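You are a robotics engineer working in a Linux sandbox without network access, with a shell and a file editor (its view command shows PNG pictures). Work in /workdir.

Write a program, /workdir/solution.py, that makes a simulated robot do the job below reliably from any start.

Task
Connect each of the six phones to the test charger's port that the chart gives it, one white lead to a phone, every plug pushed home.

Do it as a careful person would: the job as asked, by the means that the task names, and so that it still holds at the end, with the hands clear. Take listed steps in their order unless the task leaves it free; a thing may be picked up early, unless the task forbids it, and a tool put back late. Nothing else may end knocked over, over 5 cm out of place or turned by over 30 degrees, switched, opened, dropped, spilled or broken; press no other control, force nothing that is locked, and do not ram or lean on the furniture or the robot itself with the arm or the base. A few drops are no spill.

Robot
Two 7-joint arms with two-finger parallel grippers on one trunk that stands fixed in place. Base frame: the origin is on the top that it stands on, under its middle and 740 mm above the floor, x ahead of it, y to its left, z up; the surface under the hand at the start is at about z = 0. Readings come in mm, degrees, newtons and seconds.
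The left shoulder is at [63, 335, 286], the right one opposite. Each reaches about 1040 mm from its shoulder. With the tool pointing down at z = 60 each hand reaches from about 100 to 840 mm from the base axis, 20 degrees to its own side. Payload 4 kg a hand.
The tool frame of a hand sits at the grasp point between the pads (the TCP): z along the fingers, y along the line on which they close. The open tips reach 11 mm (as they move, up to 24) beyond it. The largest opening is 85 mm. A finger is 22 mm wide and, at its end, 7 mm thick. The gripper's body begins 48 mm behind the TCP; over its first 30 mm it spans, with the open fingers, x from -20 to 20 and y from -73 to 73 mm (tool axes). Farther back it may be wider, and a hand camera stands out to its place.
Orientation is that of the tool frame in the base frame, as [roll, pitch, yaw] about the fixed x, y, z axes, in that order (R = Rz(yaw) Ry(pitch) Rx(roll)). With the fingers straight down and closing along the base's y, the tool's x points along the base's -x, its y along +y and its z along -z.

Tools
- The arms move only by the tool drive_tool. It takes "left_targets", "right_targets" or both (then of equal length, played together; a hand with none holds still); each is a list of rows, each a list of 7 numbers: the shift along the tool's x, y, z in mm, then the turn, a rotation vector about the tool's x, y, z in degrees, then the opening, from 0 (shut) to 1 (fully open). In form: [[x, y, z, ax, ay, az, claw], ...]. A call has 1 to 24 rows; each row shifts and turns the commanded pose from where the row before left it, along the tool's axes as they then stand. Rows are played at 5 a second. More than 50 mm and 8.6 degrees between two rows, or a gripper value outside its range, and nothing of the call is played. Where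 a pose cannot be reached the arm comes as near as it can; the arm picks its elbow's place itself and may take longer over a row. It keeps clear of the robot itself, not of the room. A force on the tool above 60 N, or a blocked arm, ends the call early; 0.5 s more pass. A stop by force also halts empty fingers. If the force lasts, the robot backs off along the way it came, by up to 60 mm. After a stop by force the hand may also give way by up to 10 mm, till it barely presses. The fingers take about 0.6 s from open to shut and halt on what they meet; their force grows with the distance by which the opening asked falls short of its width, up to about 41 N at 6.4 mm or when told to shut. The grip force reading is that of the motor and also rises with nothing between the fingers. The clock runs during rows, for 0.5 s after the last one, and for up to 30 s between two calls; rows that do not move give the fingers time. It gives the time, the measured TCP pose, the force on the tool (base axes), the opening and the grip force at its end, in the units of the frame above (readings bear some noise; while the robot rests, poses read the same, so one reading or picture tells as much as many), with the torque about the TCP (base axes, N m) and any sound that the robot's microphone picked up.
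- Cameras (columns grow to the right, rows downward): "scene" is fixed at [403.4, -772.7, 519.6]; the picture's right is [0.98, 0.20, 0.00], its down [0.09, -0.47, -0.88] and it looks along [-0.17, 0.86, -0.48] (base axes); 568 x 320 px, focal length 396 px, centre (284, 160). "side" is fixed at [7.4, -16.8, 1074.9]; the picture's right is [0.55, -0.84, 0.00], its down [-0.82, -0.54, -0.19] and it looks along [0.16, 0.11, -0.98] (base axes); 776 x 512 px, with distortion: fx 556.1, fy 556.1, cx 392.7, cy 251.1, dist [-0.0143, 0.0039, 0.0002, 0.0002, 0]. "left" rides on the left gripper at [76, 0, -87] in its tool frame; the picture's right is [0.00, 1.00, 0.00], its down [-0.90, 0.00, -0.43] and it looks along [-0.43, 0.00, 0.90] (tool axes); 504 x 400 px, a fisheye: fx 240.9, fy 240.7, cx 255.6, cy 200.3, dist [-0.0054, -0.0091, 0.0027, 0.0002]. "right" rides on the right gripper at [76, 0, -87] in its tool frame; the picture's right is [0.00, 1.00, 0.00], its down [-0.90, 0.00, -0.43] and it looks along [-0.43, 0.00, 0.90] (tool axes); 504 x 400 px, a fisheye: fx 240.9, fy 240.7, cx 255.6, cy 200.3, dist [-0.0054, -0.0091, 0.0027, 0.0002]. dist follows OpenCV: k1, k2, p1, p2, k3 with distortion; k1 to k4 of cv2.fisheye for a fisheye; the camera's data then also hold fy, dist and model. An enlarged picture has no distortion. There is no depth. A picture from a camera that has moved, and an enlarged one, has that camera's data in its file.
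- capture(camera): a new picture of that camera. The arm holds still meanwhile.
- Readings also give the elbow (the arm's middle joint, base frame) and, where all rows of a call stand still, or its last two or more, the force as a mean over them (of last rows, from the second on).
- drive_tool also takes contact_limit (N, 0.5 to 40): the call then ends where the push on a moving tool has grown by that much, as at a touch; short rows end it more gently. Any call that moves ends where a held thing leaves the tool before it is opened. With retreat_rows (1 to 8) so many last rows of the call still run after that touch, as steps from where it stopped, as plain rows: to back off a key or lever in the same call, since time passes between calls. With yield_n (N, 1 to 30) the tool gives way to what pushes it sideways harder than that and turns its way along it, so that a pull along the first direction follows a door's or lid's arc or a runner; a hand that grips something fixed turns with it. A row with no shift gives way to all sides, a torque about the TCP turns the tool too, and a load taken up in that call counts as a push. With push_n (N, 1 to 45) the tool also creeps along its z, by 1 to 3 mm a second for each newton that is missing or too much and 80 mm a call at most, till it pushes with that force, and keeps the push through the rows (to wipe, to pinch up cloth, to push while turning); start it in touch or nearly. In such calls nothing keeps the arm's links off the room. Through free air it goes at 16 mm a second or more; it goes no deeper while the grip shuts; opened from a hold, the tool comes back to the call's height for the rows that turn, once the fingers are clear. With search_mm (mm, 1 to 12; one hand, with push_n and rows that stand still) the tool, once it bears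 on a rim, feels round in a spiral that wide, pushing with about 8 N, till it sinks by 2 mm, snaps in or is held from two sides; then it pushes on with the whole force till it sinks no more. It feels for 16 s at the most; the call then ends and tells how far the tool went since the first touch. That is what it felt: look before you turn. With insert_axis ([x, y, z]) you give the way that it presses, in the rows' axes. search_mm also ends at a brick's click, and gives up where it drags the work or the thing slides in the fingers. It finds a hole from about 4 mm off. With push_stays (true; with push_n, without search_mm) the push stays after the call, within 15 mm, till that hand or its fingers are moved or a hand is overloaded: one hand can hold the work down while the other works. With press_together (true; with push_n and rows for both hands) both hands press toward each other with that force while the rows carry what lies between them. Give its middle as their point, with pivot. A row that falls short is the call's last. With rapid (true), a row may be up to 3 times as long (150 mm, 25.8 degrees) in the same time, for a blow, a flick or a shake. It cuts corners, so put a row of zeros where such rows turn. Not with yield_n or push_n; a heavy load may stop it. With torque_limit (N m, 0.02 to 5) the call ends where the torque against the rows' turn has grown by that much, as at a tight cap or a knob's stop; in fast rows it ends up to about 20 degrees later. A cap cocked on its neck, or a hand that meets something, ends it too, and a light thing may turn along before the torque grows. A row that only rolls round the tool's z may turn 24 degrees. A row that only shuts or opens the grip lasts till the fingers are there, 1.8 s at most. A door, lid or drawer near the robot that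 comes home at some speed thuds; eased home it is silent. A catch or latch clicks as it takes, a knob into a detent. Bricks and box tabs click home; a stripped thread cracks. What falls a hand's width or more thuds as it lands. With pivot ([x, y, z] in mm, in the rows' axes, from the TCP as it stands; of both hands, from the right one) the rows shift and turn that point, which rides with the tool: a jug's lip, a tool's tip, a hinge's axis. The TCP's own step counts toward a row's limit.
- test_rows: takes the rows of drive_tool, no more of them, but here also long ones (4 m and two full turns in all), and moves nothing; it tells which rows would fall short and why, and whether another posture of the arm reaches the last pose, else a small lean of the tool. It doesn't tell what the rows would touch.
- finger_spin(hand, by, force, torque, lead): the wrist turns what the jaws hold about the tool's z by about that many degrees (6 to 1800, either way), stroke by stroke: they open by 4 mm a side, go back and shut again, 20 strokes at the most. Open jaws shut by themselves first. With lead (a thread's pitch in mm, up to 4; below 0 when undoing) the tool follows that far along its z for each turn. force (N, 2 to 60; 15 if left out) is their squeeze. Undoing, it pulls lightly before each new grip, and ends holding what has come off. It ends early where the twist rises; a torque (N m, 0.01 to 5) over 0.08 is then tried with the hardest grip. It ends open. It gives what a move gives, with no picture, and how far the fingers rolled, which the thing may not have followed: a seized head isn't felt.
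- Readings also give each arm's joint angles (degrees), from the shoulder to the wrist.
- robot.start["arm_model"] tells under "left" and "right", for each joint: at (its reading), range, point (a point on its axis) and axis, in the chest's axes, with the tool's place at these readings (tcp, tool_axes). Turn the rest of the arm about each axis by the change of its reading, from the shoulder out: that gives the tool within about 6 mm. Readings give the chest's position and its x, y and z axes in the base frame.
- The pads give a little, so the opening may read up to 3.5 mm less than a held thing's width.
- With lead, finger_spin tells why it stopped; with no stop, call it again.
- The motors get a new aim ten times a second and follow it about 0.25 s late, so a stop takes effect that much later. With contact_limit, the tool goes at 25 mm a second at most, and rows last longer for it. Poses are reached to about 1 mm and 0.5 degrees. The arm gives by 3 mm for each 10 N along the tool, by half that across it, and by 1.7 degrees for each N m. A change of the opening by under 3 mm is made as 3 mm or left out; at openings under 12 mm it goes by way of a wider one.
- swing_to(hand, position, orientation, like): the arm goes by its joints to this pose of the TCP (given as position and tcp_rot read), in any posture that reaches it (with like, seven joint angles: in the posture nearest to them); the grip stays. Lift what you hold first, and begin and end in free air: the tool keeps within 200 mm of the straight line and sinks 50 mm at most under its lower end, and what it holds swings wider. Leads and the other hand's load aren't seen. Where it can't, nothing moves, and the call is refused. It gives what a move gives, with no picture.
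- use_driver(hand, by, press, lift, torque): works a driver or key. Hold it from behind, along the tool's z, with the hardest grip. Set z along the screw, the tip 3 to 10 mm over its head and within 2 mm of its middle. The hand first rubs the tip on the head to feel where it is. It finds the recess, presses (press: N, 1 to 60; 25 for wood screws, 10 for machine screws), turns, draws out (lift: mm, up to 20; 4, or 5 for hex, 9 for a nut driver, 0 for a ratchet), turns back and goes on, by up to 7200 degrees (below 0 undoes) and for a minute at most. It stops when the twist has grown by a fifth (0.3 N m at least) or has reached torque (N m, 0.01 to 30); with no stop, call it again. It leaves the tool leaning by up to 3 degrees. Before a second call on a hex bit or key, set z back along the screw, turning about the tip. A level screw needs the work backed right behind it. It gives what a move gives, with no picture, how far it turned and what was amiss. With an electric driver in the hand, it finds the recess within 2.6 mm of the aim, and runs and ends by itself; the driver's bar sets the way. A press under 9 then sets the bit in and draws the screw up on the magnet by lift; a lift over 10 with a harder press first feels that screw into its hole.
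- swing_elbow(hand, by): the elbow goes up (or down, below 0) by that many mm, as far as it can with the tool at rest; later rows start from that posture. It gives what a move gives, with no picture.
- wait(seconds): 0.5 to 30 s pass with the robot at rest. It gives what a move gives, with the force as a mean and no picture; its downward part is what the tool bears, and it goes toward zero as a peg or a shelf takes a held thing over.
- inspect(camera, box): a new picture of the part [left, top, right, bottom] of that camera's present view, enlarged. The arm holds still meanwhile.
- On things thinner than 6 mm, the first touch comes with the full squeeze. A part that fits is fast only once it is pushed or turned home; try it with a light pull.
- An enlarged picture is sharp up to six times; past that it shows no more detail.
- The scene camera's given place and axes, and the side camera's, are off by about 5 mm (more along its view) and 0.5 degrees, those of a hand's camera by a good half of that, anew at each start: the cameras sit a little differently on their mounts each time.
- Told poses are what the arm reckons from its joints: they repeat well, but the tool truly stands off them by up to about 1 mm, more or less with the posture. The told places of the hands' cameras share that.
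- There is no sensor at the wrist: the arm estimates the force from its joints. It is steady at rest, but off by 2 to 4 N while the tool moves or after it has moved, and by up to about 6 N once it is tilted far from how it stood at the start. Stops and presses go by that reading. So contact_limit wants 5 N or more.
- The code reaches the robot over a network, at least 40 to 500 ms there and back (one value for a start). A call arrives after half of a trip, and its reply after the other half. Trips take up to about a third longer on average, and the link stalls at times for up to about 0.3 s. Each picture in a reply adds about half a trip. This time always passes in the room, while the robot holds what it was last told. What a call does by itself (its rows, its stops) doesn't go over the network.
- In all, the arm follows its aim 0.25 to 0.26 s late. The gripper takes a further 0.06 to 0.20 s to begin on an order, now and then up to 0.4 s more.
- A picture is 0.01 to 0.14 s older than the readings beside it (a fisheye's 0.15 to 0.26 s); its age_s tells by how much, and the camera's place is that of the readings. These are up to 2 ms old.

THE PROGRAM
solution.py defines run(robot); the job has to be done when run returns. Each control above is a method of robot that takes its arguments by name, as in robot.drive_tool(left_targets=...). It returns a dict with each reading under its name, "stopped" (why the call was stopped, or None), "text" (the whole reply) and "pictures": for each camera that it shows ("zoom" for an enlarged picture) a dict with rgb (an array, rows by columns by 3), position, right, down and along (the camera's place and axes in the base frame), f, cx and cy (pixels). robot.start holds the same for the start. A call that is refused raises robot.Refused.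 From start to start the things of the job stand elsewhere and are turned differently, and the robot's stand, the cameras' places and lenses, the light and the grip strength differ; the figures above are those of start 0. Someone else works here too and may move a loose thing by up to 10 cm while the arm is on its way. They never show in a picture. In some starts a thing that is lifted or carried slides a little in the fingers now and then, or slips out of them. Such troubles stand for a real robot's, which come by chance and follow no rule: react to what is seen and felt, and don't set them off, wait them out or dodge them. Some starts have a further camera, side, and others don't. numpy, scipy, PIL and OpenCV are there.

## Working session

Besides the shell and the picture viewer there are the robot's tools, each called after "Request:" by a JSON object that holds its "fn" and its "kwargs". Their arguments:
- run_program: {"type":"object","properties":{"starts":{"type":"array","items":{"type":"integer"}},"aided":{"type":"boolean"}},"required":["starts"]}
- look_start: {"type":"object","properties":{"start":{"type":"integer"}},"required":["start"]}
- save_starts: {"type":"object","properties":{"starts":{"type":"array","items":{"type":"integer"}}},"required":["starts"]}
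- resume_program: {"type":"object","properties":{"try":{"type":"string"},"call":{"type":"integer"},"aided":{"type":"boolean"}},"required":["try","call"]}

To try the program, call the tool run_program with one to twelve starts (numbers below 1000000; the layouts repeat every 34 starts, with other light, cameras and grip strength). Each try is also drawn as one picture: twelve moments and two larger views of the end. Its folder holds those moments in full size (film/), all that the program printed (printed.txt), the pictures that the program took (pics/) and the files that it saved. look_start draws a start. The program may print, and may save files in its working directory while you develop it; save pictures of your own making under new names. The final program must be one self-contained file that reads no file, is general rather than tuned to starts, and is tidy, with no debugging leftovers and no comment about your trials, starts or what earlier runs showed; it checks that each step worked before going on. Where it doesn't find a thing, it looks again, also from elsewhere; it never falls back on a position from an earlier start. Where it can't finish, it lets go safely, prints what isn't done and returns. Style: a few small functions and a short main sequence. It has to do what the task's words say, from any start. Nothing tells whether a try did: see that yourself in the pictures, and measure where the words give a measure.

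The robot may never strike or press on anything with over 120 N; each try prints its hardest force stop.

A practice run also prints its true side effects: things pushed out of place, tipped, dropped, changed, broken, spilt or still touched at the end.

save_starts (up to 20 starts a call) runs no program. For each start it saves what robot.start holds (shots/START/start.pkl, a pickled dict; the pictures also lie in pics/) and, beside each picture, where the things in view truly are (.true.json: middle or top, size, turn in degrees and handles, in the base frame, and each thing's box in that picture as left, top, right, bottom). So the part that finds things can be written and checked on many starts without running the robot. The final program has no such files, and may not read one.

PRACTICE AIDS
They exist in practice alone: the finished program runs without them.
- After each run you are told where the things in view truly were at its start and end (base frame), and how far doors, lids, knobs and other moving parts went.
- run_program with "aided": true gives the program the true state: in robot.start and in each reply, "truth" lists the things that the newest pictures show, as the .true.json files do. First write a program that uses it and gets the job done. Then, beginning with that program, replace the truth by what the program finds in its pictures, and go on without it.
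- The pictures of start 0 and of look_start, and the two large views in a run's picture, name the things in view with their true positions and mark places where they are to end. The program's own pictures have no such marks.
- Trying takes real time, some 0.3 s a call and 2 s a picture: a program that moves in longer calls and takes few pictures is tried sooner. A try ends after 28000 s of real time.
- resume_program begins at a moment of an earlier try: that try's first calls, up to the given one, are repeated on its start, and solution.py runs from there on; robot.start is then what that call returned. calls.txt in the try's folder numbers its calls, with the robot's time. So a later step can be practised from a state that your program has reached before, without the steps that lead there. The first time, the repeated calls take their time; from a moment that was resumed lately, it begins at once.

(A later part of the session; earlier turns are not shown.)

```bash
cd /workdir && cat src/30_arm.py src/40_robot.py
```

```text
# ---------------------------------------------------------------- postures

UPPER_ARM, FOREARM, HAND = 421, 314.5, 309.5
SHOULDER = {LEFT: np.array([60, 335, 286]), RIGHT: np.array([60, -335, 286])}
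SENSE = {LEFT: np.array([-1, 1, 1, 1, 1, 1, 1]), RIGHT: np.array([1, 1, -1, 1, -1, 1, -1])}
JOINT_LIMITS = np.array([175, 126, 175, 145, 175, 117, 175])
JOINT_MARGINS = np.array([10, 10, 10, 2, 10, 6, 10])
# Balls (x, y, z, radius) in the tool frame that enclose the wrist, the hand and its camera.
HAND_BALLS = np.array([[0, 0, -255, 47], [0, 0, -200, 47], [0, 0, -150, 47], [0, 0, -105, 45], [-30, 0, -100, 27],
                       [50, 0, -98, 27], [78, 0, -98, 27], [0, 45, -68, 20], [0, -45, -68, 20], [0, 0, -25, 22],
                       [0, 12, 5, 12], [0, -12, 5, 12]])


def chain(side, joints):
    """For postures in rows: the joints' places and axes, and the tool's place and axes."""
    place, axes = np.tile(SHOULDER[side], (len(joints), 1)), np.tile(np.eye(3), (len(joints), 1, 1))
    places, hinges = [], []
    for joint, length in enumerate((0, 0, UPPER_ARM, 0, FOREARM, 0, HAND)):
        hinge = np.eye(3)[2 - joint % 2] * SENSE[side][joint]
        places.append(place)
        hinges.append(axes @ hinge)
        axes = axes @ Rotation.from_rotvec(joints[:, joint, None] * hinge, degrees=True).as_matrix()
        place = place + length * axes[:, :, 2]
    return np.stack(places, 1), np.stack(hinges, 1), place, axes * [-1, -1, 1]


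def postures(side, goal):
    """Joint angles that put the tool at a pose, for all the places of the elbow."""
    wrist = goal[:3, 3] - HAND * goal[:3, 2] - SHOULDER[side]
    reach = np.linalg.norm(wrist)
    if not UPPER_ARM - FOREARM < reach < UPPER_ARM + FOREARM:
        return np.zeros((0, 7))
    along = (UPPER_ARM ** 2 + reach ** 2 - FOREARM ** 2) / (2 * reach)
    up = np.cross(np.cross(wrist, [0, 0, 1]), wrist)
    up *= np.sqrt(UPPER_ARM ** 2 - along ** 2) / np.linalg.norm(up)
    swivels = Rotation.from_rotvec(np.outer(np.arange(-88, 90, 5), wrist / reach), degrees=True)
    upper = (wrist * along / reach + swivels.apply(up)) / UPPER_ARM
    lower = (wrist - upper * UPPER_ARM) / FOREARM
    bend = np.arccos(upper[0] @ lower[0])
    hinge = np.cross(upper, lower) / np.sin(bend)
    frames = [Rotation.from_matrix(np.stack([np.cross(hinge, link), hinge, link], -1)) for link in (upper, lower)]
    last = frames[1].inv() * Rotation.from_matrix(goal[:3, :3] * [-1, -1, 1])
    angles = np.degrees(np.c_[frames[0].as_euler("ZYZ"), np.full(len(upper), bend), last.as_euler("ZYZ")])
    for first in (0, 4):
        flipped = angles.copy()
        flipped[:, first:first + 3] = angles[:, first:first + 3] * [1, -1, 1] + [180, 0, 180]
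        angles = np.vstack([angles, flipped])
    angles = (angles * SENSE[side] + 180) % 360 - 180
    return angles[(abs(angles) < JOINT_LIMITS - JOINT_MARGINS).all(1)]


def follow(side, joints, goal):
    """Where postures come to when the tool takes a short step to a pose, moving the joints least."""
    for _ in range(3):
        places, hinges, place, axes = chain(side, joints)
        error = np.c_[goal[:3, 3] - place, 1000 * Rotation.from_matrix(goal[:3, :3] @ axes.swapaxes(1, 2)).as_rotvec()]
        rates = np.concatenate([np.cross(hinges, place[:, None] - places), 1000 * hinges], 2)
        change = rates @ np.linalg.solve(rates.swapaxes(1, 2) @ rates + 10 * np.eye(6), error[..., None])
        joints = joints + np.degrees(change[..., 0])
    return joints, (np.linalg.norm(error, axis=1) < 3) & (abs(joints) < JOINT_LIMITS - JOINT_MARGINS).all(1)


def balls(side, joints):
    """For postures in rows, the middles of balls that enclose the arm; and their radii."""
    places, _, place, axes = chain(side, joints)
    links = [places[:, a] + (places[:, b] - places[:, a]) * part for a, b in ((0, 3), (3, 4)) for part in np.arange(2, 9) / 8]
    hand = place[:, None] + HAND_BALLS[:, :3] @ axes.swapaxes(1, 2)
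    return np.concatenate([np.stack(links, 1), hand], 1), np.r_[np.full(len(links), 52), HAND_BALLS[:, 3]]


def base(side):
    return np.linspace(SHOULDER[side] * [1, 1, 0], SHOULDER[side], 6)


def furniture(phones, ports):
    """Boxes (lowest corner, highest corner) that the arms have to keep out of."""
    (x, y), far = phones[:2], 3000
    return np.array([
        [[-far, -far, -far], [far, far, -20]],  # table
        [[-far, y + 475, -far], [far, far, far]],  # left wall
        [[-far, -far, -far], [-190, far, far]],  # behind the robot
        [[x + 270, -far, -far], [far, far, far]],  # front wall
        [[x + 80, y - 280, 0], [far, y + 280, 150]], [[x + 150, y - 280, 0], [far, y + 280, 275]],  # chart
        [[x + 20, -far, 0], [far, y - 280, 130]],  # bottles and cards
        [[x - 6, y - 235, 0], [x + 6, y + 235, PHONE_TOP]], [[x - 18, y - 245, 0], [x + 18, y + 245, 45]],  # rack
        [[-100, -28, 0], [85, 28, 75]], [[-100, -30, 0], [10, 30, 1100]],  # the camera's pole
        *([port - [35, 31, CHARGER_TOP], port + [35, 31, 0]] for port in ports)])


class Planner:
    """Finds ways for an arm that keep it out of boxes, and away from the other arm's balls (x, y, z, radius)."""

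    def __init__(self, side, joints, boxes, others):
        self.side, self.joints, self.boxes, self.others = side, joints, boxes, others

    def gaps(self, joints):
        middles, radii = balls(self.side, joints)
        outside = np.maximum(self.boxes[:, 0] - middles[:, :, None], middles[:, :, None] - self.boxes[:, 1])
        apart = np.linalg.norm(middles[:, :, None] - self.others[:, :3], axis=3) - self.others[:, 3]
        trunk = np.concatenate([middles[:, :4], np.tile(base(self.side), (len(joints), 1, 1))], 1)
        own = np.linalg.norm(middles[:, -12:, None] - trunk[:, None], axis=3).min(2) - 50 - radii[-12:]
        return np.c_[own, np.linalg.norm(np.maximum(outside, 0), axis=3).min(2) - radii, apart.min(2) - radii]

    def starts(self, goals):
        """Postures for the first goal from which the tool can go straight on through the rest, and their costs."""
        starts = ends = postures(self.side, goals[0])
        costs = np.zeros(len(starts))
        for step in steps(goals[0], goals):
            if not len(starts):
                break
            ends, reached = follow(self.side, ends, step)
            gaps = self.gaps(ends)[:, :-8]  # the hands themselves may meet
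            costs = np.maximum(costs, crowding(gaps) + 2 * np.maximum(abs(ends) - JOINT_LIMITS + 25, 0).sum(1))
            starts, ends, costs = (part[reached & (gaps.min(1) > 0)] for part in (starts, ends, costs))
        return starts, costs

    def swing_costs(self, vias, ends):
        """The costs of swings by the joints through one posture to another, for those in rows."""
        here, there = chain(self.side, self.joints[None])[2], chain(self.side, ends)[2]
        costs = 0
        for part in np.linspace(0.05, 0.95, 19):
            between = vias + (self.joints - vias) * max(1 - 2 * part, 0) + (ends - vias) * max(2 * part - 1, 0)
            tools = chain(self.side, between)[2]
            astray = np.linalg.norm(tools - here - (there - here) * part, axis=1)
            sunk = np.maximum(np.minimum(here, there) - tools, 0)[:, 2]
            costs += (crowding(self.gaps(between)) + (astray / 40) ** 2 + (sunk / 15) ** 2) / 8
        return costs + (abs(vias - self.joints).max(1) + abs(ends - vias).max(1)) / 5

    def route(self, goals, rank):
        """Postures to swing through to the first goal, by the best way or one of a lower rank; or none."""
        ends, costs = self.starts(goals)
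        if not len(ends):
            return []
        costs += abs(ends[:, 0:6:2]).sum(1) / 4 - chain(self.side, ends)[0][:, 3, 2] / 5
        end = ends[np.argsort(costs + np.minimum(self.swing_costs((self.joints + ends) / 2, ends), 200))[3 * rank % len(ends)]]
        detours = np.random.default_rng(rank).normal(size=(150, 7)) * np.linspace(0, 40, 150)[:, None]
        vias = np.clip((self.joints + end) / 2 + detours, 3 - JOINT_LIMITS, JOINT_LIMITS - 3)
        best = np.argmin(self.swing_costs(vias, end[None]) + 15 * detours.any(1))
        if best or rank:
            return self.stages(self.joints, vias[best]) + self.stages(vias[best], end)
        return self.stages(self.joints, end)

    def stages(self, start, end):
        """Cuts a swing into parts, each of which keeps the tool near a straight line."""
        tools = chain(self.side, np.linspace(start, end, 13))[2]
        astray = np.linalg.norm(tools - np.linspace(tools[0], tools[-1], 13), axis=1).max()
        if astray < 160 and tools[:, 2].min() > tools[[0, -1], 2].min() - 35:
            return [end]
        return self.stages(start, (start + end) / 2) + self.stages((start + end) / 2, end)


def crowding(gaps):
    return 60 * np.exp(-gaps / 20).sum(1)


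def obstacle(side, joints):
    """Balls (x, y, z, radius) that enclose an arm and its base."""
    middles, radii = balls(side, joints[None])
    return np.c_[np.vstack([middles[0], base(side)]), np.r_[radii, [48] * 6]]


def within_reach(side, goal):
    """The goal, with the hand leaning out from the shoulder if it is far away."""
    wrist = goal[:3, 3] - HAND * goal[:3, 2] - SHOULDER[side]
    bearing, lean = np.degrees(np.arctan2(wrist[1], wrist[0])), np.clip((np.linalg.norm(wrist) - 600) / 5, 0, 30)
    return shift(*goal[:3, 3]) @ turn("ZYZ", bearing, -lean, -bearing) @ shift(*-goal[:3, 3]) @ goal


# ---------------------------------------------------------------- the robot

PARKED = {LEFT: pose(520, 335, 520, 0, 45), RIGHT: pose(420, -335, 420, 0, 20)}


class Trouble(Exception):
    """A step did not work."""


class Bench:
    """The robot, its newest readings, and what it has found on the bench."""

    def __init__(self, robot):
        self.robot, self.readings = robot, robot.start
        self.left, self.right = Arm(self, LEFT), Arm(self, RIGHT)
        self.phones = np.array([400, max(self.left.tool[1, 3] - 380, 0), 0])  # as near as the walls can be
        self.charger = self.pairs = None
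        self.plugged = [0] * 6  # for each port, how many plugs of its lead are home
        self.missed = []  # where the fingers have failed to get a plug

    def call(self, control, may_stop=False, **arguments):
        reply = getattr(self.robot, control)(**arguments)
        if "left_position" in reply:
            self.readings = reply
        if reply["stopped"] and not may_stop:
            raise Trouble(reply["stopped"])
        return reply

    def drive(self, paths, **options):
        """Plays paths of equal length, given by arm."""
        rows = {f"{arm.side}_targets": arm.rows(path) for arm, path in paths.items()}
        for first in range(0, max(map(len, paths.values())), 24):
            reply = self.call("drive_tool", **{key: part[first:first + 24] for key, part in rows.items()}, **options)
        return reply

    def port(self, number):
        x, y, yaw = self.charger
        return shift(x, y, CHARGER_TOP) @ turn("Z", yaw) @ shift(y=PORTS[number])

    def phone(self, port):
        x, y, yaw = self.phones
        return shift(x, y, PHONE_TOP) @ turn("Z", yaw) @ shift(y=PHONES[self.pairs[port]])

    def boxes(self):
        ports = [] if self.charger is None else [self.port(number)[:3, 3] for number in range(6)]
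        return furniture(self.phones, ports)


class Arm:
    """An arm with its hand and camera."""

    def __init__(self, bench, side):
        self.bench, self.side, self.claw = bench, side, 1.0
        camera = np.eye(4)
        camera[:3] = np.column_stack([bench.readings["pictures"][side][key] for key in ("right", "down", "along", "position")])
        self.mount = np.linalg.solve(self.tool, camera)

    def read(self, name):
        return np.array(self.bench.readings[f"{self.side}_{name}"])

    @property
    def tool(self):
        return shift(*self.read("position")) @ turn("xyz", *self.read("tcp_rot"))

    @property
    def holds(self):
        return self.claw == 0 and self.read("opening") > 5

    def rows(self, path):
        moves = [np.linalg.solve(start, end) for start, end in zip([self.tool] + path, path)]
        return [[*move[:3, 3].tolist(), *Rotation.from_matrix(move[:3, :3]).as_rotvec(degrees=True).tolist(), self.claw]
                for move in moves]

    def drive(self, *goals, stride=40, **options):
        return self.bench.drive({self: steps(self.tool, goals, stride)}, **options)

    def set_claw(self, claw):
        self.claw = claw
        self.bench.drive({self: [self.tool] * 2})

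    @property
    def other(self):
        return self.bench.left if self.side == RIGHT else self.bench.right

    def planner(self):
        others = obstacle(self.other.side, self.other.read("joint angles"))
        return Planner(self.side, self.read("joint angles"), self.bench.boxes(), others)

    def swing(self, *goals):
        """Goes to the first goal, in a posture from which the rest can be reached in straight lines."""
        if self.tool[2, 3] < 80:
            self.drive(above(self.tool, 80))
        for rank in range(5):
            route = self.planner().route(goals, rank)
            if not route:
                break
            _, _, places, axes = chain(self.side, np.array(route))
            places[-1], axes[-1] = goals[0][:3, 3], goals[0][:3, :3]
            try:
                for place, angles, joints in zip(places, Rotation.from_matrix(axes).as_euler("xyz", degrees=True), route):
                    self.bench.call("swing_to", hand=self.side, position=place.tolist(), orientation=angles.tolist(),
                                    like=joints.tolist())
                return
            except self.bench.robot.Refused:
                continue
        raise Trouble(f"the {self.side} arm has no way to {goals[0][:3, 3].round()}")

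    def park(self):
        if not np.allclose(self.tool, PARKED[self.side], atol=5):
            self.swing(PARKED[self.side])

    def look(self, box=None):
        reply = self.bench.call("inspect", camera=self.side, box=box) if box else self.bench.call("capture", camera=self.side)
        return View(reply["pictures"]["zoom" if box else self.side], self.tool @ self.mount)
```

```bash
cd /workdir && cat src/20_view.py; cat dev_tail.py; cat dv.py; cat lg.sh; cat a4.py
```

```text
# ---------------------------------------------------------------- pictures

class View:
    """A hand camera's picture, sampled at points of the base frame."""

    def __init__(self, picture, camera):
        self.picture, self.position, self.axes = picture, camera[:3, 3], camera[:3, :3]
        self.colour = np.log(picture["rgb"].astype(np.float32) + 8)
        self.grey = self.colour.mean(2)
        self.white = self.colour[..., 0] - self.colour[..., 2] + 0.3 * self.grey  # as against the blue table

    def pixel(self, points):
        picture = self.picture
        x, y, z = np.moveaxis((points - self.position) @ self.axes, -1, 0)
        if picture.get("model") == "fisheye":
            radius = np.hypot(x, y) + 1e-9
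            angle = np.arctan2(radius, z)
            scale = angle * np.polyval([*picture["dist"][::-1], 1], angle ** 2) / radius
        else:
            scale = 1 / np.maximum(z, 1e-3)
        return np.stack([picture["cx"] + picture["f"] * x * scale,
                         picture["cy"] + picture.get("fy", picture["f"]) * y * scale], -1)

    def sample(self, image, points):
        """The image's values at a two-dimensional array of points."""
        return cv2.remap(image, self.pixel(points).astype(np.float32), None, cv2.INTER_LINEAR,
                         borderMode=cv2.BORDER_REPLICATE)

    def reader(self, image, plane=np.eye(4)):
        """A function that reads the image at a thing's points, for many places (x, y, turn) of it on a plane."""
        def read(places, points):
            x, y, turn = places.T[:, :, None]
            flat = x + 1j * y + np.exp(1j * np.radians(turn)) * (points[:, 0] + 1j * points[:, 1])
            spots = np.stack(np.broadcast_arrays(flat.real, flat.imag, points[:, 2]), -1)
            return self.sample(image, spots @ plane[:3, :3].T + plane[:3, 3])
        return read


def best_fit(score, guess, spans, counts):
    """The parameters near a guess that score highest, by ever finer grids, and their score."""
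    guess, spans, counts = (np.array(value, float) for value in (guess, spans, counts))
    for _ in range(4):
        trials = guess + grid(*(np.linspace(-span, span, 2 * int(count) + 1) for span, count in zip(spans, counts)))
        scores = np.concatenate([score(part) for part in np.array_split(trials, len(trials) // 4000 + 1)])
        guess, spans, counts = trials[scores.argmax()], spans / np.maximum(counts, 1), np.minimum(counts, 3)
    return guess, scores.max()


def contrast(first, second, enough=0.5):
    return np.minimum(np.linalg.norm(first - second, axis=-1), enough).mean(1)


def find_phones(view):
    """The place of the row of phones, how well it fits, and the phones' colours from left to right."""
    read = view.reader(view.colour)

    def score(places):
        face = lambda across, height: read(places, grid([-4.5], PHONES + across, [height + 1.5]))
        middle = face(0, 125)
        edges = sum(contrast(middle, face(*spot)) for spot in ((38, 125), (-38, 125), (0, 158), (0, 84), (0, 101)))
        flaws = sum(contrast(middle, face(*spot)) for spot in ((27, 125), (-27, 125), (15, 138), (0, 70), (0, 50)))
        return edges - flaws

    place, fit = best_fit(score, [450, 200, 0], [90, 300, 6], [18, 75, 2])
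    return place, fit, np.median(read(place[None], grid([-4.5], PHONES, range(114, 136, 3))).reshape(6, -1, 3), 1)


def find_chart(view, phones):
    """How well the chart behind the phones fits, and its colours from port 1 on."""
    read = view.reader(view.colour)

    def row(places, across, height):
        return read(places, grid([0.62 * height], COLUMNS + across, [154 + height]))

    def score(places):
        middle, paper = row(places, 0, 0), np.maximum(row(places, 21, 0), row(places, -21, 0))
        words = np.mean([paper - row(places, across, -30) for across in (-12, -4, 4, 12)], (0, 3))
        flaws = sum(contrast(middle, row(places, *spot)) for spot in ((8, 13), (-8, 13), (8, -13), (-8, -13)))
        return 2 * contrast(middle, paper) + 2 * np.minimum(words.min(1), 0.2) - flaws - contrast(paper, row(places, 0, -50))

    place, fit = best_fit(score, phones + [135, 0, 0], [50, 110, 9], [12, 28, 5])
    return fit, np.median([row(place[None], across, height)[0] for across in (-5, 5) for height in (-10, 0, 10)], 0)


def find_charger(view, guess):
    """The place of the charger's row of ports, and how well it fits."""
    read = view.reader(view.grey)

    def score(places):
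        def darker(ahead, across):
            return np.minimum(light - read(places, grid(ahead, across, [CHARGER_TOP])), 0.4).mean(1)

        blank = read(places, grid([-28, 0, 14], np.r_[PORTS + 21, -126], [CHARGER_TOP]))
        light = blank.mean(1, keepdims=True)
        return (darker([0], PORTS) + darker([-22], PORTS) + darker([-39], PORTS) + darker([37], PORTS)
                + darker([-15, 15], [-141, 141]) - 4 * blank.std(1))

    return best_fit(score, guess, [70, 100, 21], [23, 25, 10])


def pair_up(chart, phones):
    """For each port, the number from the left of the phone that has its colour."""
    chart, phones = (colours - colours.mean(0) for colours in (chart, phones))
    return linear_sum_assignment(((chart[:, None] - phones) ** 2).sum(2))[1]


def camera_error(view, tool):
    """How far a hand's camera stands off its told place (tool axes), from the light strips of its shut fingers."""
    grey, length = cv2.GaussianBlur(view.grey, (0, 0), 2), np.arange(-10, 11, 4)

    def score(errors):
        def level(across, along):
            points = grid([11], [across, -across], along) - errors[:, None]
            return view.sample(grey, points @ tool[:3, :3].T + tool[:3, 3]).mean(1)

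        edges = [level(light, length) - level(dark, length) for light, dark in ((3.2, 8.5), (1.4, 0.2), (5.0, 6.2))]
        edges += [level(2.5, [-11.5]) - level(2.5, [-12.9]), level(3.2, [-9, 18]) - level(3.2, [-15, -17])]
        ends = [np.minimum(abs(level(across, [22.3]) - level(across, [20.9])), 0.4)
                - abs(level(across, [20.9]) - level(across, [16])) for across in (0, 2.5, 4)]
        return np.minimum(edges, 0.8).sum(0) + np.sum(ends, 0)

    return best_fit(score, [0, 0, 0], [7, 6, 8], [14, 12, 10])


def find_plugs(view, plane, ranges, turns=(0, 180), width=13):
    """The plugs within ranges (x, y) of a plane, as rows of x, y, the turn of the tip, and the fit; the best first."""
    read = view.reader(view.white, plane)
    outline = grid(np.arange(-31, 28, 2), np.arange(-11, 12, 2), [0])
    half = np.select([outline[:, 0] > end for end in (19, 12, -12, -19)], [-1, width / 3, width / 2, 2.7], 1.75)
    shape = np.clip((half - abs(outline[:, 1])) / 2 + 0.5, 0, 1)
    shape = (shape - shape.mean()) / np.linalg.norm(shape - shape.mean())

    def score(places):
        seen = read(places, outline)
        return seen @ shape / np.sqrt(seen.var(1) * len(shape) + 0.3)

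    xs, ys = (np.arange(low, high, 2) for low, high in ranges)
    spots = grid(xs, ys, [0])
    image = read(grid(xs, [0], [0]), grid([0], ys, [0]))
    blobs = cv2.GaussianBlur(image, (0, 0), 2) - cv2.GaussianBlur(image, (0, 0), 6)
    peaks = np.flatnonzero((blobs == cv2.dilate(blobs, np.ones((13, 13)))) & (blobs > 0.08))
    plugs = []
    for peak in peaks[np.argsort(-blobs.flat[peaks])][:24]:
        place, fit = best_fit(score, spots[peak] + [0, 0, turns[0]], [8, 8, turns[1]], [3, 3, turns[1] // 12])
        if fit > 0.77 and all(np.linalg.norm(place[:2] - other[:2]) > 10 for other in plugs):
            plugs.append(np.r_[place, fit])
    return sorted(plugs, key=lambda plug: -plug[3])


def find_socket(view, socket, span):
    """The pose of the socket near a guess, and how well it fits: a dark slot in a lighter rim."""
    read = view.reader(cv2.GaussianBlur(view.grey, (0, 0), 1), socket)
    length, ends = np.linspace(-3.6, 3.6, 5), [-0.7, 0.7]

    def score(places):
        level = lambda across, along: read(places, grid(across, along, [0])).mean(1)
        sides = [level([sign * 2.05], length) - level([sign * 1.2], length) for sign in (-1, 1)]
        sides += [level(ends, [sign * 5.0]) - level(ends, [sign * 4.1]) for sign in (-1, 1)]
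        return np.mean(sides, 0) + np.min(sides, 0)

    (x, y, _), fit = best_fit(score, [0, 0, 0], [span, span, 0], [4 * span, 4 * span, 0])
    return socket @ shift(x, y), fit


def outline(view, plug):
    """A mesh of points through a plug that faces the camera, and how far the plug covers each."""
    eye = np.linalg.solve(plug, [*view.position, 1])[:3]
    across = np.cross(eye, [0, 0, 1])
    axes = np.array([np.cross(across, eye), across])
    points = grid(np.arange(-36, 24, 1.5), np.arange(-12, 13, 1.5)) @ (axes / np.linalg.norm(axes, axis=1)[:, None])
    x, y, z = np.moveaxis(points + np.linspace(-0.2, 0.2, 161)[:, None, None] * (points - eye), -1, 0)
    body = np.max([abs(x) - 3.7, abs(y) - 6.2, abs(z) - 11.7], 0)
    cord = np.maximum(np.hypot(x, y) - np.where(z > -19, 2.5, 1.75), z)
    cover = np.clip(0.5 - np.minimum(body, cord).min(0) / 2, 0, 1)
    return points @ plug[:3, :3].T + plug[:3, 3], cover.reshape(40, -1)


def locate_plug(views, plug, spans):
    """Where a plug in the air is, within spans of a guess along the guess's axes, and how well its outline fits."""
    outlines = [(view, cv2.GaussianBlur(view.white, (0, 0), 1.5), *outline(view, plug)) for view in views]

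    def score(offsets):
        fits = []
        for view, image, points, cover in outlines:
            seen = view.sample(image, points + (offsets @ plug[:3, :3].T)[:, None]).reshape(-1, *cover.shape)
            seen -= seen.mean((1, 2), keepdims=True)
            fits.append((seen * cover).sum((1, 2)) / np.sqrt(((seen ** 2).sum((1, 2)) + 0.3) * cover.var() * cover.size))
            for axis in (-1, -2):
                edges = np.diff(cover, axis=axis)
                fits.append((np.tanh(np.diff(seen, axis=axis) / 0.08) * edges).sum((1, 2)) / abs(edges).sum())
        return np.mean(fits, 0)

    offset, fit = best_fit(score, [0, 0, 0], spans, np.ceil(np.divide(spans, 2.5)))
    return plug @ shift(*offset), fit


def locate_hanging(views, plug):
    """Where a hanging plug is, how far it is turned about the upright from a guess, and how well that fits."""
    plug = locate_plug(views, plug, (18, 35, 15))[0]
    fits = [(*locate_plug(views, plug @ turn("Z", -twist), (5, 10, 5)), twist) for twist in range(-84, 90, 12)]
    plug, fit, twist = max(fits, key=lambda fit: fit[1])
    return plug, twist, fit


def run_up(view, plug):
    """The way from a plug on the table to where the table ahead of it is bare enough for the fingers to land."""
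    runs, read = np.arange(0, 40, 12), view.reader(view.white, shift(z=4))
    seen = np.array([read(plug[None, :3], grid(np.arange(2, 27, 2) + run, [-18, -15, -12, 12, 15, 18], [0]))[0]
                     for run in runs])
    clutter = np.percentile(abs(seen - np.median(seen)), 92, axis=1)
    return turn("Z", plug[2])[:3, 0] * runs[np.argmin(clutter + runs / 150)]


def find_held(view, tool, depth, wide):
    """The frame in the tool of a plug that is held from behind, by the edges of its body and its tip."""
    read = view.reader(cv2.GaussianBlur(view.colour, (0, 0), 1), tool @ turn("X", 90))
    body, tip, middle, corner = (4, 1.2, 3, 5.2) if wide else (6.5, 4.1, 0.7, 2.7)

    def score(trials):
        places = np.c_[trials[:, 0], np.full(len(trials), depth), trials[:, 1]]

        def edge(out, along, across):
            inner, outer = (read(places, grid([out + side], [along], [-across, across])) for side in (-0.3, 0.3))
            return contrast(inner, outer, 0.3)

        flaws = np.sort([edge(body, along, middle) for along in np.arange(-9, 10)], 0)[-2:].sum(0)
        return (edge(tip, 18.2, middle) - edge(tip, 18.2, corner) + edge(body, 11.7, middle) + edge(body, 11.3, corner)
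                + 2 * edge(body, -11.7, middle) - flaws - (trials[:, 1] / 40) ** 2)

    (x, lean), fit = best_fit(score, [0, 0], [9, 20], [45, 20])
    return shift(x, 0, depth) @ turn("Y", -lean), fit


# ---- dev only
import traceback, pickle, time, os
np.set_printoptions(precision=1, suppress=True, linewidth=200)
LOG = open('log.txt', 'w', buffering=1); CLOCK = [0, 0]; T0 = time.time(); REC = []
def fmt(a):
    if isinstance(a, (float, np.floating)): return f'{a:.2f}'
    if isinstance(a, np.ndarray): return '[' + ' '.join(f'{v:.1f}' if abs(v) > 1.5 else f'{v:.2f}' for v in a.ravel()) + ']'
    if isinstance(a, (list, tuple)): return '(' + ' '.join(map(fmt, a)) + ')'
    return str(a)
def note(*a): LOG.write(f'{CLOCK[1]:3d} {CLOCK[0]:5.0f} ' + ' '.join(map(fmt, a)) + '\n')
def snap(arm):
    if SNAPS: arm.look([206, 180, 306, 280])
def overview(bench):
    if SNAPS and 'side' in bench.robot.start['pictures']: bench.robot.capture(camera='side')
class Proxy:
    def __init__(s, r): s.r = r; s.start = r.start; s.Refused = r.Refused
    def __getattr__(s, name):
        def f(**k):
            CLOCK[1] += 1
            try: r = getattr(s.r, name)(**k)
            except s.Refused as e:
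                note('  REFUSED', name, str(e)[:60], *([np.array(REC[-1][k['hand']+'_joint angles']) if REC and 'left_position' in REC[-1] else '', np.array(k['like']), np.array(k['position'])] if 'like' in k else [])); CLOCK[1] -= 1; raise
            CLOCK[0] = r.get('clock', CLOCK[0])
            REC.append(dict(n=CLOCK[1], name=name, args=k, real=time.time() - T0, **{a: b for a, b in r.items() if a not in ('pictures', 'arm_model')}))
            heard = [l for l in r['text'].split('\n') if 'heard' in l]
            if r['stopped'] and not ('contact_limit' in k or 'push_n' in k) or heard: note('  !', name, r['stopped'] if 'push_n' not in k else '', *heard)
            if name == 'swing_to':
                d = abs(np.array(r[k['hand'] + '_joint angles']) - k['like']).max()
                if d > 30: note('  swing off like', d, np.array(k['like']), np.array(r[k['hand'] + '_joint angles']))
            if CLOCK[1] % 10 == 0: pickle.dump(REC, open('rec.pkl', 'wb'))
            return r
        return f
def save_state(bench, tag):
    pickle.dump(dict(phones=bench.phones, charger=bench.charger, pairs=bench.pairs, mounts=(bench.left.mount, bench.right.mount)), open('state.pkl', 'wb'))
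def resumed(robot, path, claws=(0, 0)):
    st = pickle.load(open(path, 'rb'))
    robot.start = dict(robot.start, pictures=pickle.load(open('/workdir/shots/0/start.pkl', 'rb'))['pictures'])
    b = Bench(robot); b.phones, b.charger, b.pairs = st['phones'], st['charger'], st['pairs']
    b.left.mount, b.right.mount = st['mounts']; b.left.claw, b.right.claw = claws
    return b
_run = run
def run(robot):
    p = Proxy(robot)
    try: (DEV or _run)(p)
    except Exception: note(traceback.format_exc(limit=-4))
    note('END real', time.time() - T0); pickle.dump(REC, open('rec.pkl', 'wb'))
import glob,pickle,time,sys,json
exec(''.join(open(f).read() for f in sorted(glob.glob('/workdir/src/*.py'))))
from lib0 import loadpic
np.set_printoptions(precision=2,suppress=True,linewidth=200)
def note(*a): print(*a)
def rec(run): return pickle.load(open(f'/workdir/runs/{run}/rec.pkl','rb'))
def toolof(r,h): return shift(*r[h+'_position'])@turn('xyz',*r[h+'_tcp_rot'])
def camof(p):
    c=np.eye(4);c[:3]=np.column_stack([p[k] for k in('right','down','along','position')]);return c
def shots(run,want=None):
    files=sorted(f[:-4] for f in glob.glob(f'/workdir/runs/{run}/pics/*.png') if '/000_' not in f);out=[];last=None;M={};k=-1
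    for r in rec(run):
        if 'left_position' in r: last=r
        if r['name'] in('capture','inspect') and k+1<len(files):
            k+=1;h=r['args']['camera'];T={a:toolof(last,a) for a in(LEFT,RIGHT)}
            if h in T and h not in M:
                p=loadpic(files[k]);M[h]=np.linalg.solve(T[h],camof(p));M[h]=shift(*camera_error(View(p,camof(p)),T[h])[0])@M[h]
            if want is not None and not(want(r) if callable(want) else r['n'] in want): continue
            p=loadpic(files[k]);v=View(p,T[h]@M[h] if h in T else camof(p));v.file=files[k]+'.png';v.cam=h;v.T=T;v.r=r;v.last=last;v.run=run;out.append(v)
    return out
def draw(v,pts,col=(0,255,255),im=None):
    im=v.picture['rgb'][...,::-1].copy() if im is None else im
    for q in v.pixel(np.array(pts,float)): cv2.circle(im,tuple(int(round(x)) for x in q),2,col,-1)
    return im
def boxpts(F,w=6.5,t=4): return (grid([-t,t],[-w,w],[-12,12])@F[:3,:3].T+F[:3,3])
from mont import mont
def logn(run,word):
    return [(int(l.split()[0]),l.strip()) for l in open(f'/workdir/runs/{run}/log.txt') if word in l and l.split()[0].isdigit()]
def at(R,n): return next(r for r in R if r['n']==n)
def tplugs(r): return [t for t in r.get('truth') or [] if 'plug' in t['name']]
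def tleads(r): return [t for t in r.get('truth') or [] if 'plug' not in t['name']]
def nearest(r,p): return min(tplugs(r),key=lambda t:np.linalg.norm(np.array(t['centre'])-p[:3]))
# lg.sh run [first_line] : compact log
grep -v -E "^    |^  File|Traceback|^$" /workdir/runs/$1/log.txt | tail -n +${2:-1} | sed 's/it sank and bears again, or is held from two sides/sank/; s/; the commanded pose is now the measured one//; s/stopped in row/row/; s/<run_path>.//; s/drive_tool //' | cut -c1-${3:-150}
exec(open('dv.py').read())
ims=[];labs=[]
for a in sys.argv[2:]:
    s,ns=a.split(':');run=sys.argv[1]+'_start'+s;ns=list(map(int,ns.split(',')))
    for v in shots(run,ns): ims.append(v.file);labs.append(f'{s}:{v.r["n"]} Lyaw {np.degrees(np.arctan2(*v.T["left"][1::-1,0])):.0f}')
mont(ims,'v/m.png',6,330,330,labs)
```

```bash
cd /workdir && sed -n '/^def touch\|^def plug_in\|^def insert/,/^def connect/p' src_019/50_job.py | head -90; ls runs | tail -15; head -c 1500 runs/020_start7/log.txt
```

```text
def plug_in(arm, socket, yaw):
    """Pushes the left hand's plug home, and lets go of it."""
    home = seated(arm, socket, yaw)
    arm.drive(above(home, 30))
    view = arm.look([214, 178, 298, 262])
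    socket, fit = find_socket(view, socket, 12)
    held, held_fit = find_held(view, arm.tool, BEHIND, arm.read("opening") > 10.5)
    note("socket", socket[:3, 3], fit, "held", held[0, 3], np.degrees(held[0, 2]), held_fit)
    if fit < 0.8:
        raise Trouble("the socket was not seen")
    home = seated(arm, socket, yaw) @ shift(z=BEHIND) @ np.linalg.inv(held)
    arm.drive(above(home, 13))
    arm.drive(above(home, 1), contact_limit=6, may_stop=True)
    note("touch", (np.linalg.inv(home) @ arm.tool)[:3, 3])
    for force in (14, 20, 26, 32):
        reply = arm.bench.drive({arm: [arm.tool] * 4}, push_n=force, may_stop=True)
        note("pushed", force, (np.linalg.inv(home) @ arm.tool)[:3, 3], "snap" in reply["text"], reply["stopped"])
        if "snap" in reply["text"]:
            break
    else:
        snap(arm)
        raise Trouble("the plug did not go home")
    arm.set_claw(AJAR)
    arm.drive(above(home, 30), within_reach(LEFT, above(home, 120)))


def plug_phone(bench, port):
    bench.left.drive(shift(-60, 0, 60) @ seated(bench.left, bench.phone(port), 0))
    plug_in(bench.left, bench.phone(port), 0)


def pass_second_plug(bench, port):
    right = bench.right
    plug = pose(*(right.tool @ [14, 0, 15, 1])[:3], 180 if right.read("opening") < 10.5 else 90)
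    home = bench.port(port) @ pose(0, 0, SEATED + BEHIND, 180)
    take_over(bench, plug, above(home, 70), home)
    right.drive(right.tool @ shift(z=-180))


def plug_charger(bench, port):
    left = bench.left
    left.drive(above(seated(left, bench.port(port), 180), 70))
    charger, fit = find_charger(left.look(), bench.charger)
    note("charger", charger, fit)
    plug_in(left, bench.port(port), 180)


def connect(bench, port):
019_start7
019_start8
019_start9
020_start1
020_start11
020_start12
020_start13
020_start14
020_start15
020_start16
020_start17
020_start2
020_start3
020_start7
020_start9
  4    14 survey [473.7 -3.6 0.75] 1.73 1.01 [393.1 -15.4 2.3] 1.80
  6    18 survey [472.2 -3.1 0.38] 1.74 1.05 [393.2 -15.0 3.4] 1.76
  9    24 calibrate left [1.8 0.37 -5.2] 4.45
 12    38 calibrate right [-0.83 -1.43 1.21] 4.10
 12    38 None
 16    45 plugs right ([232.5 -118.1 96.4 1.00] [281.6 -129.7 97.3 0.00] [191.6 -123.2 96.9 0.00] [322.0 -123.3 97.8 1.00] [384.4 -206.6 87.6 0.00] [425.4 -209.6 86.7 1.00])
 19    53 pick [281.6 -129.7 97.3 0.00] ([282.5 -128.4 98.2 0.00]) () [-0.00 0.00 0.00]
 22    59 closed right [12.8]
 28    82 held by right [-2.5 -0.56 3.0] 0.48
 30    86 closed left [12.8]
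 41   119 hanging at [-0.08 10.5 -2.1] 0 0.70
 43   124 closed right [7.2]
 46   128 socket [468.1 115.6 146.5] 2.29
 46   128 held 23 1.59 4.48 1.36
 48   131 held 21.15 2.78 3.96 1.36
 51   135 touch 0 [-0.51 0.35 -6.0]
 52   137 pushed 14 [0.75 0.26 -5.2] False None
 53   139 pushed 20 [0.85 0.26 -3.8] False None
 54   140   ! drive_tool  heard: snap
 54   140 pushed 26 [1.17 0.26 -0.59] True None
 60   154 held by right [0.25 -8.1 -6.5] 0.45
 62   158 closed left [12.8]
 66   164 charger [389.1 -15.6 3.1] 1.79
 68   165 socket [383.1 90.5 38.5] 1.92
 68   165 held 23 2.41 -0.63 1.20
 70   168 held 24.73 1.31 -0.22 1.17
 73   173 touch 0 [-0.31 -0.00 -5.5]
 74   174 pushed 14 [-0.30 -0.10 -4.6] False None
 75   176   ! drive_tool  heard: snap
 75   176 pushed 20 [-0.42 -0.11 -0.28] True None
 82   196 plugs right ([191.9 -123.1 96.4 0.00] [232.6 -118.1 96.9 1.00] [384.7 
```

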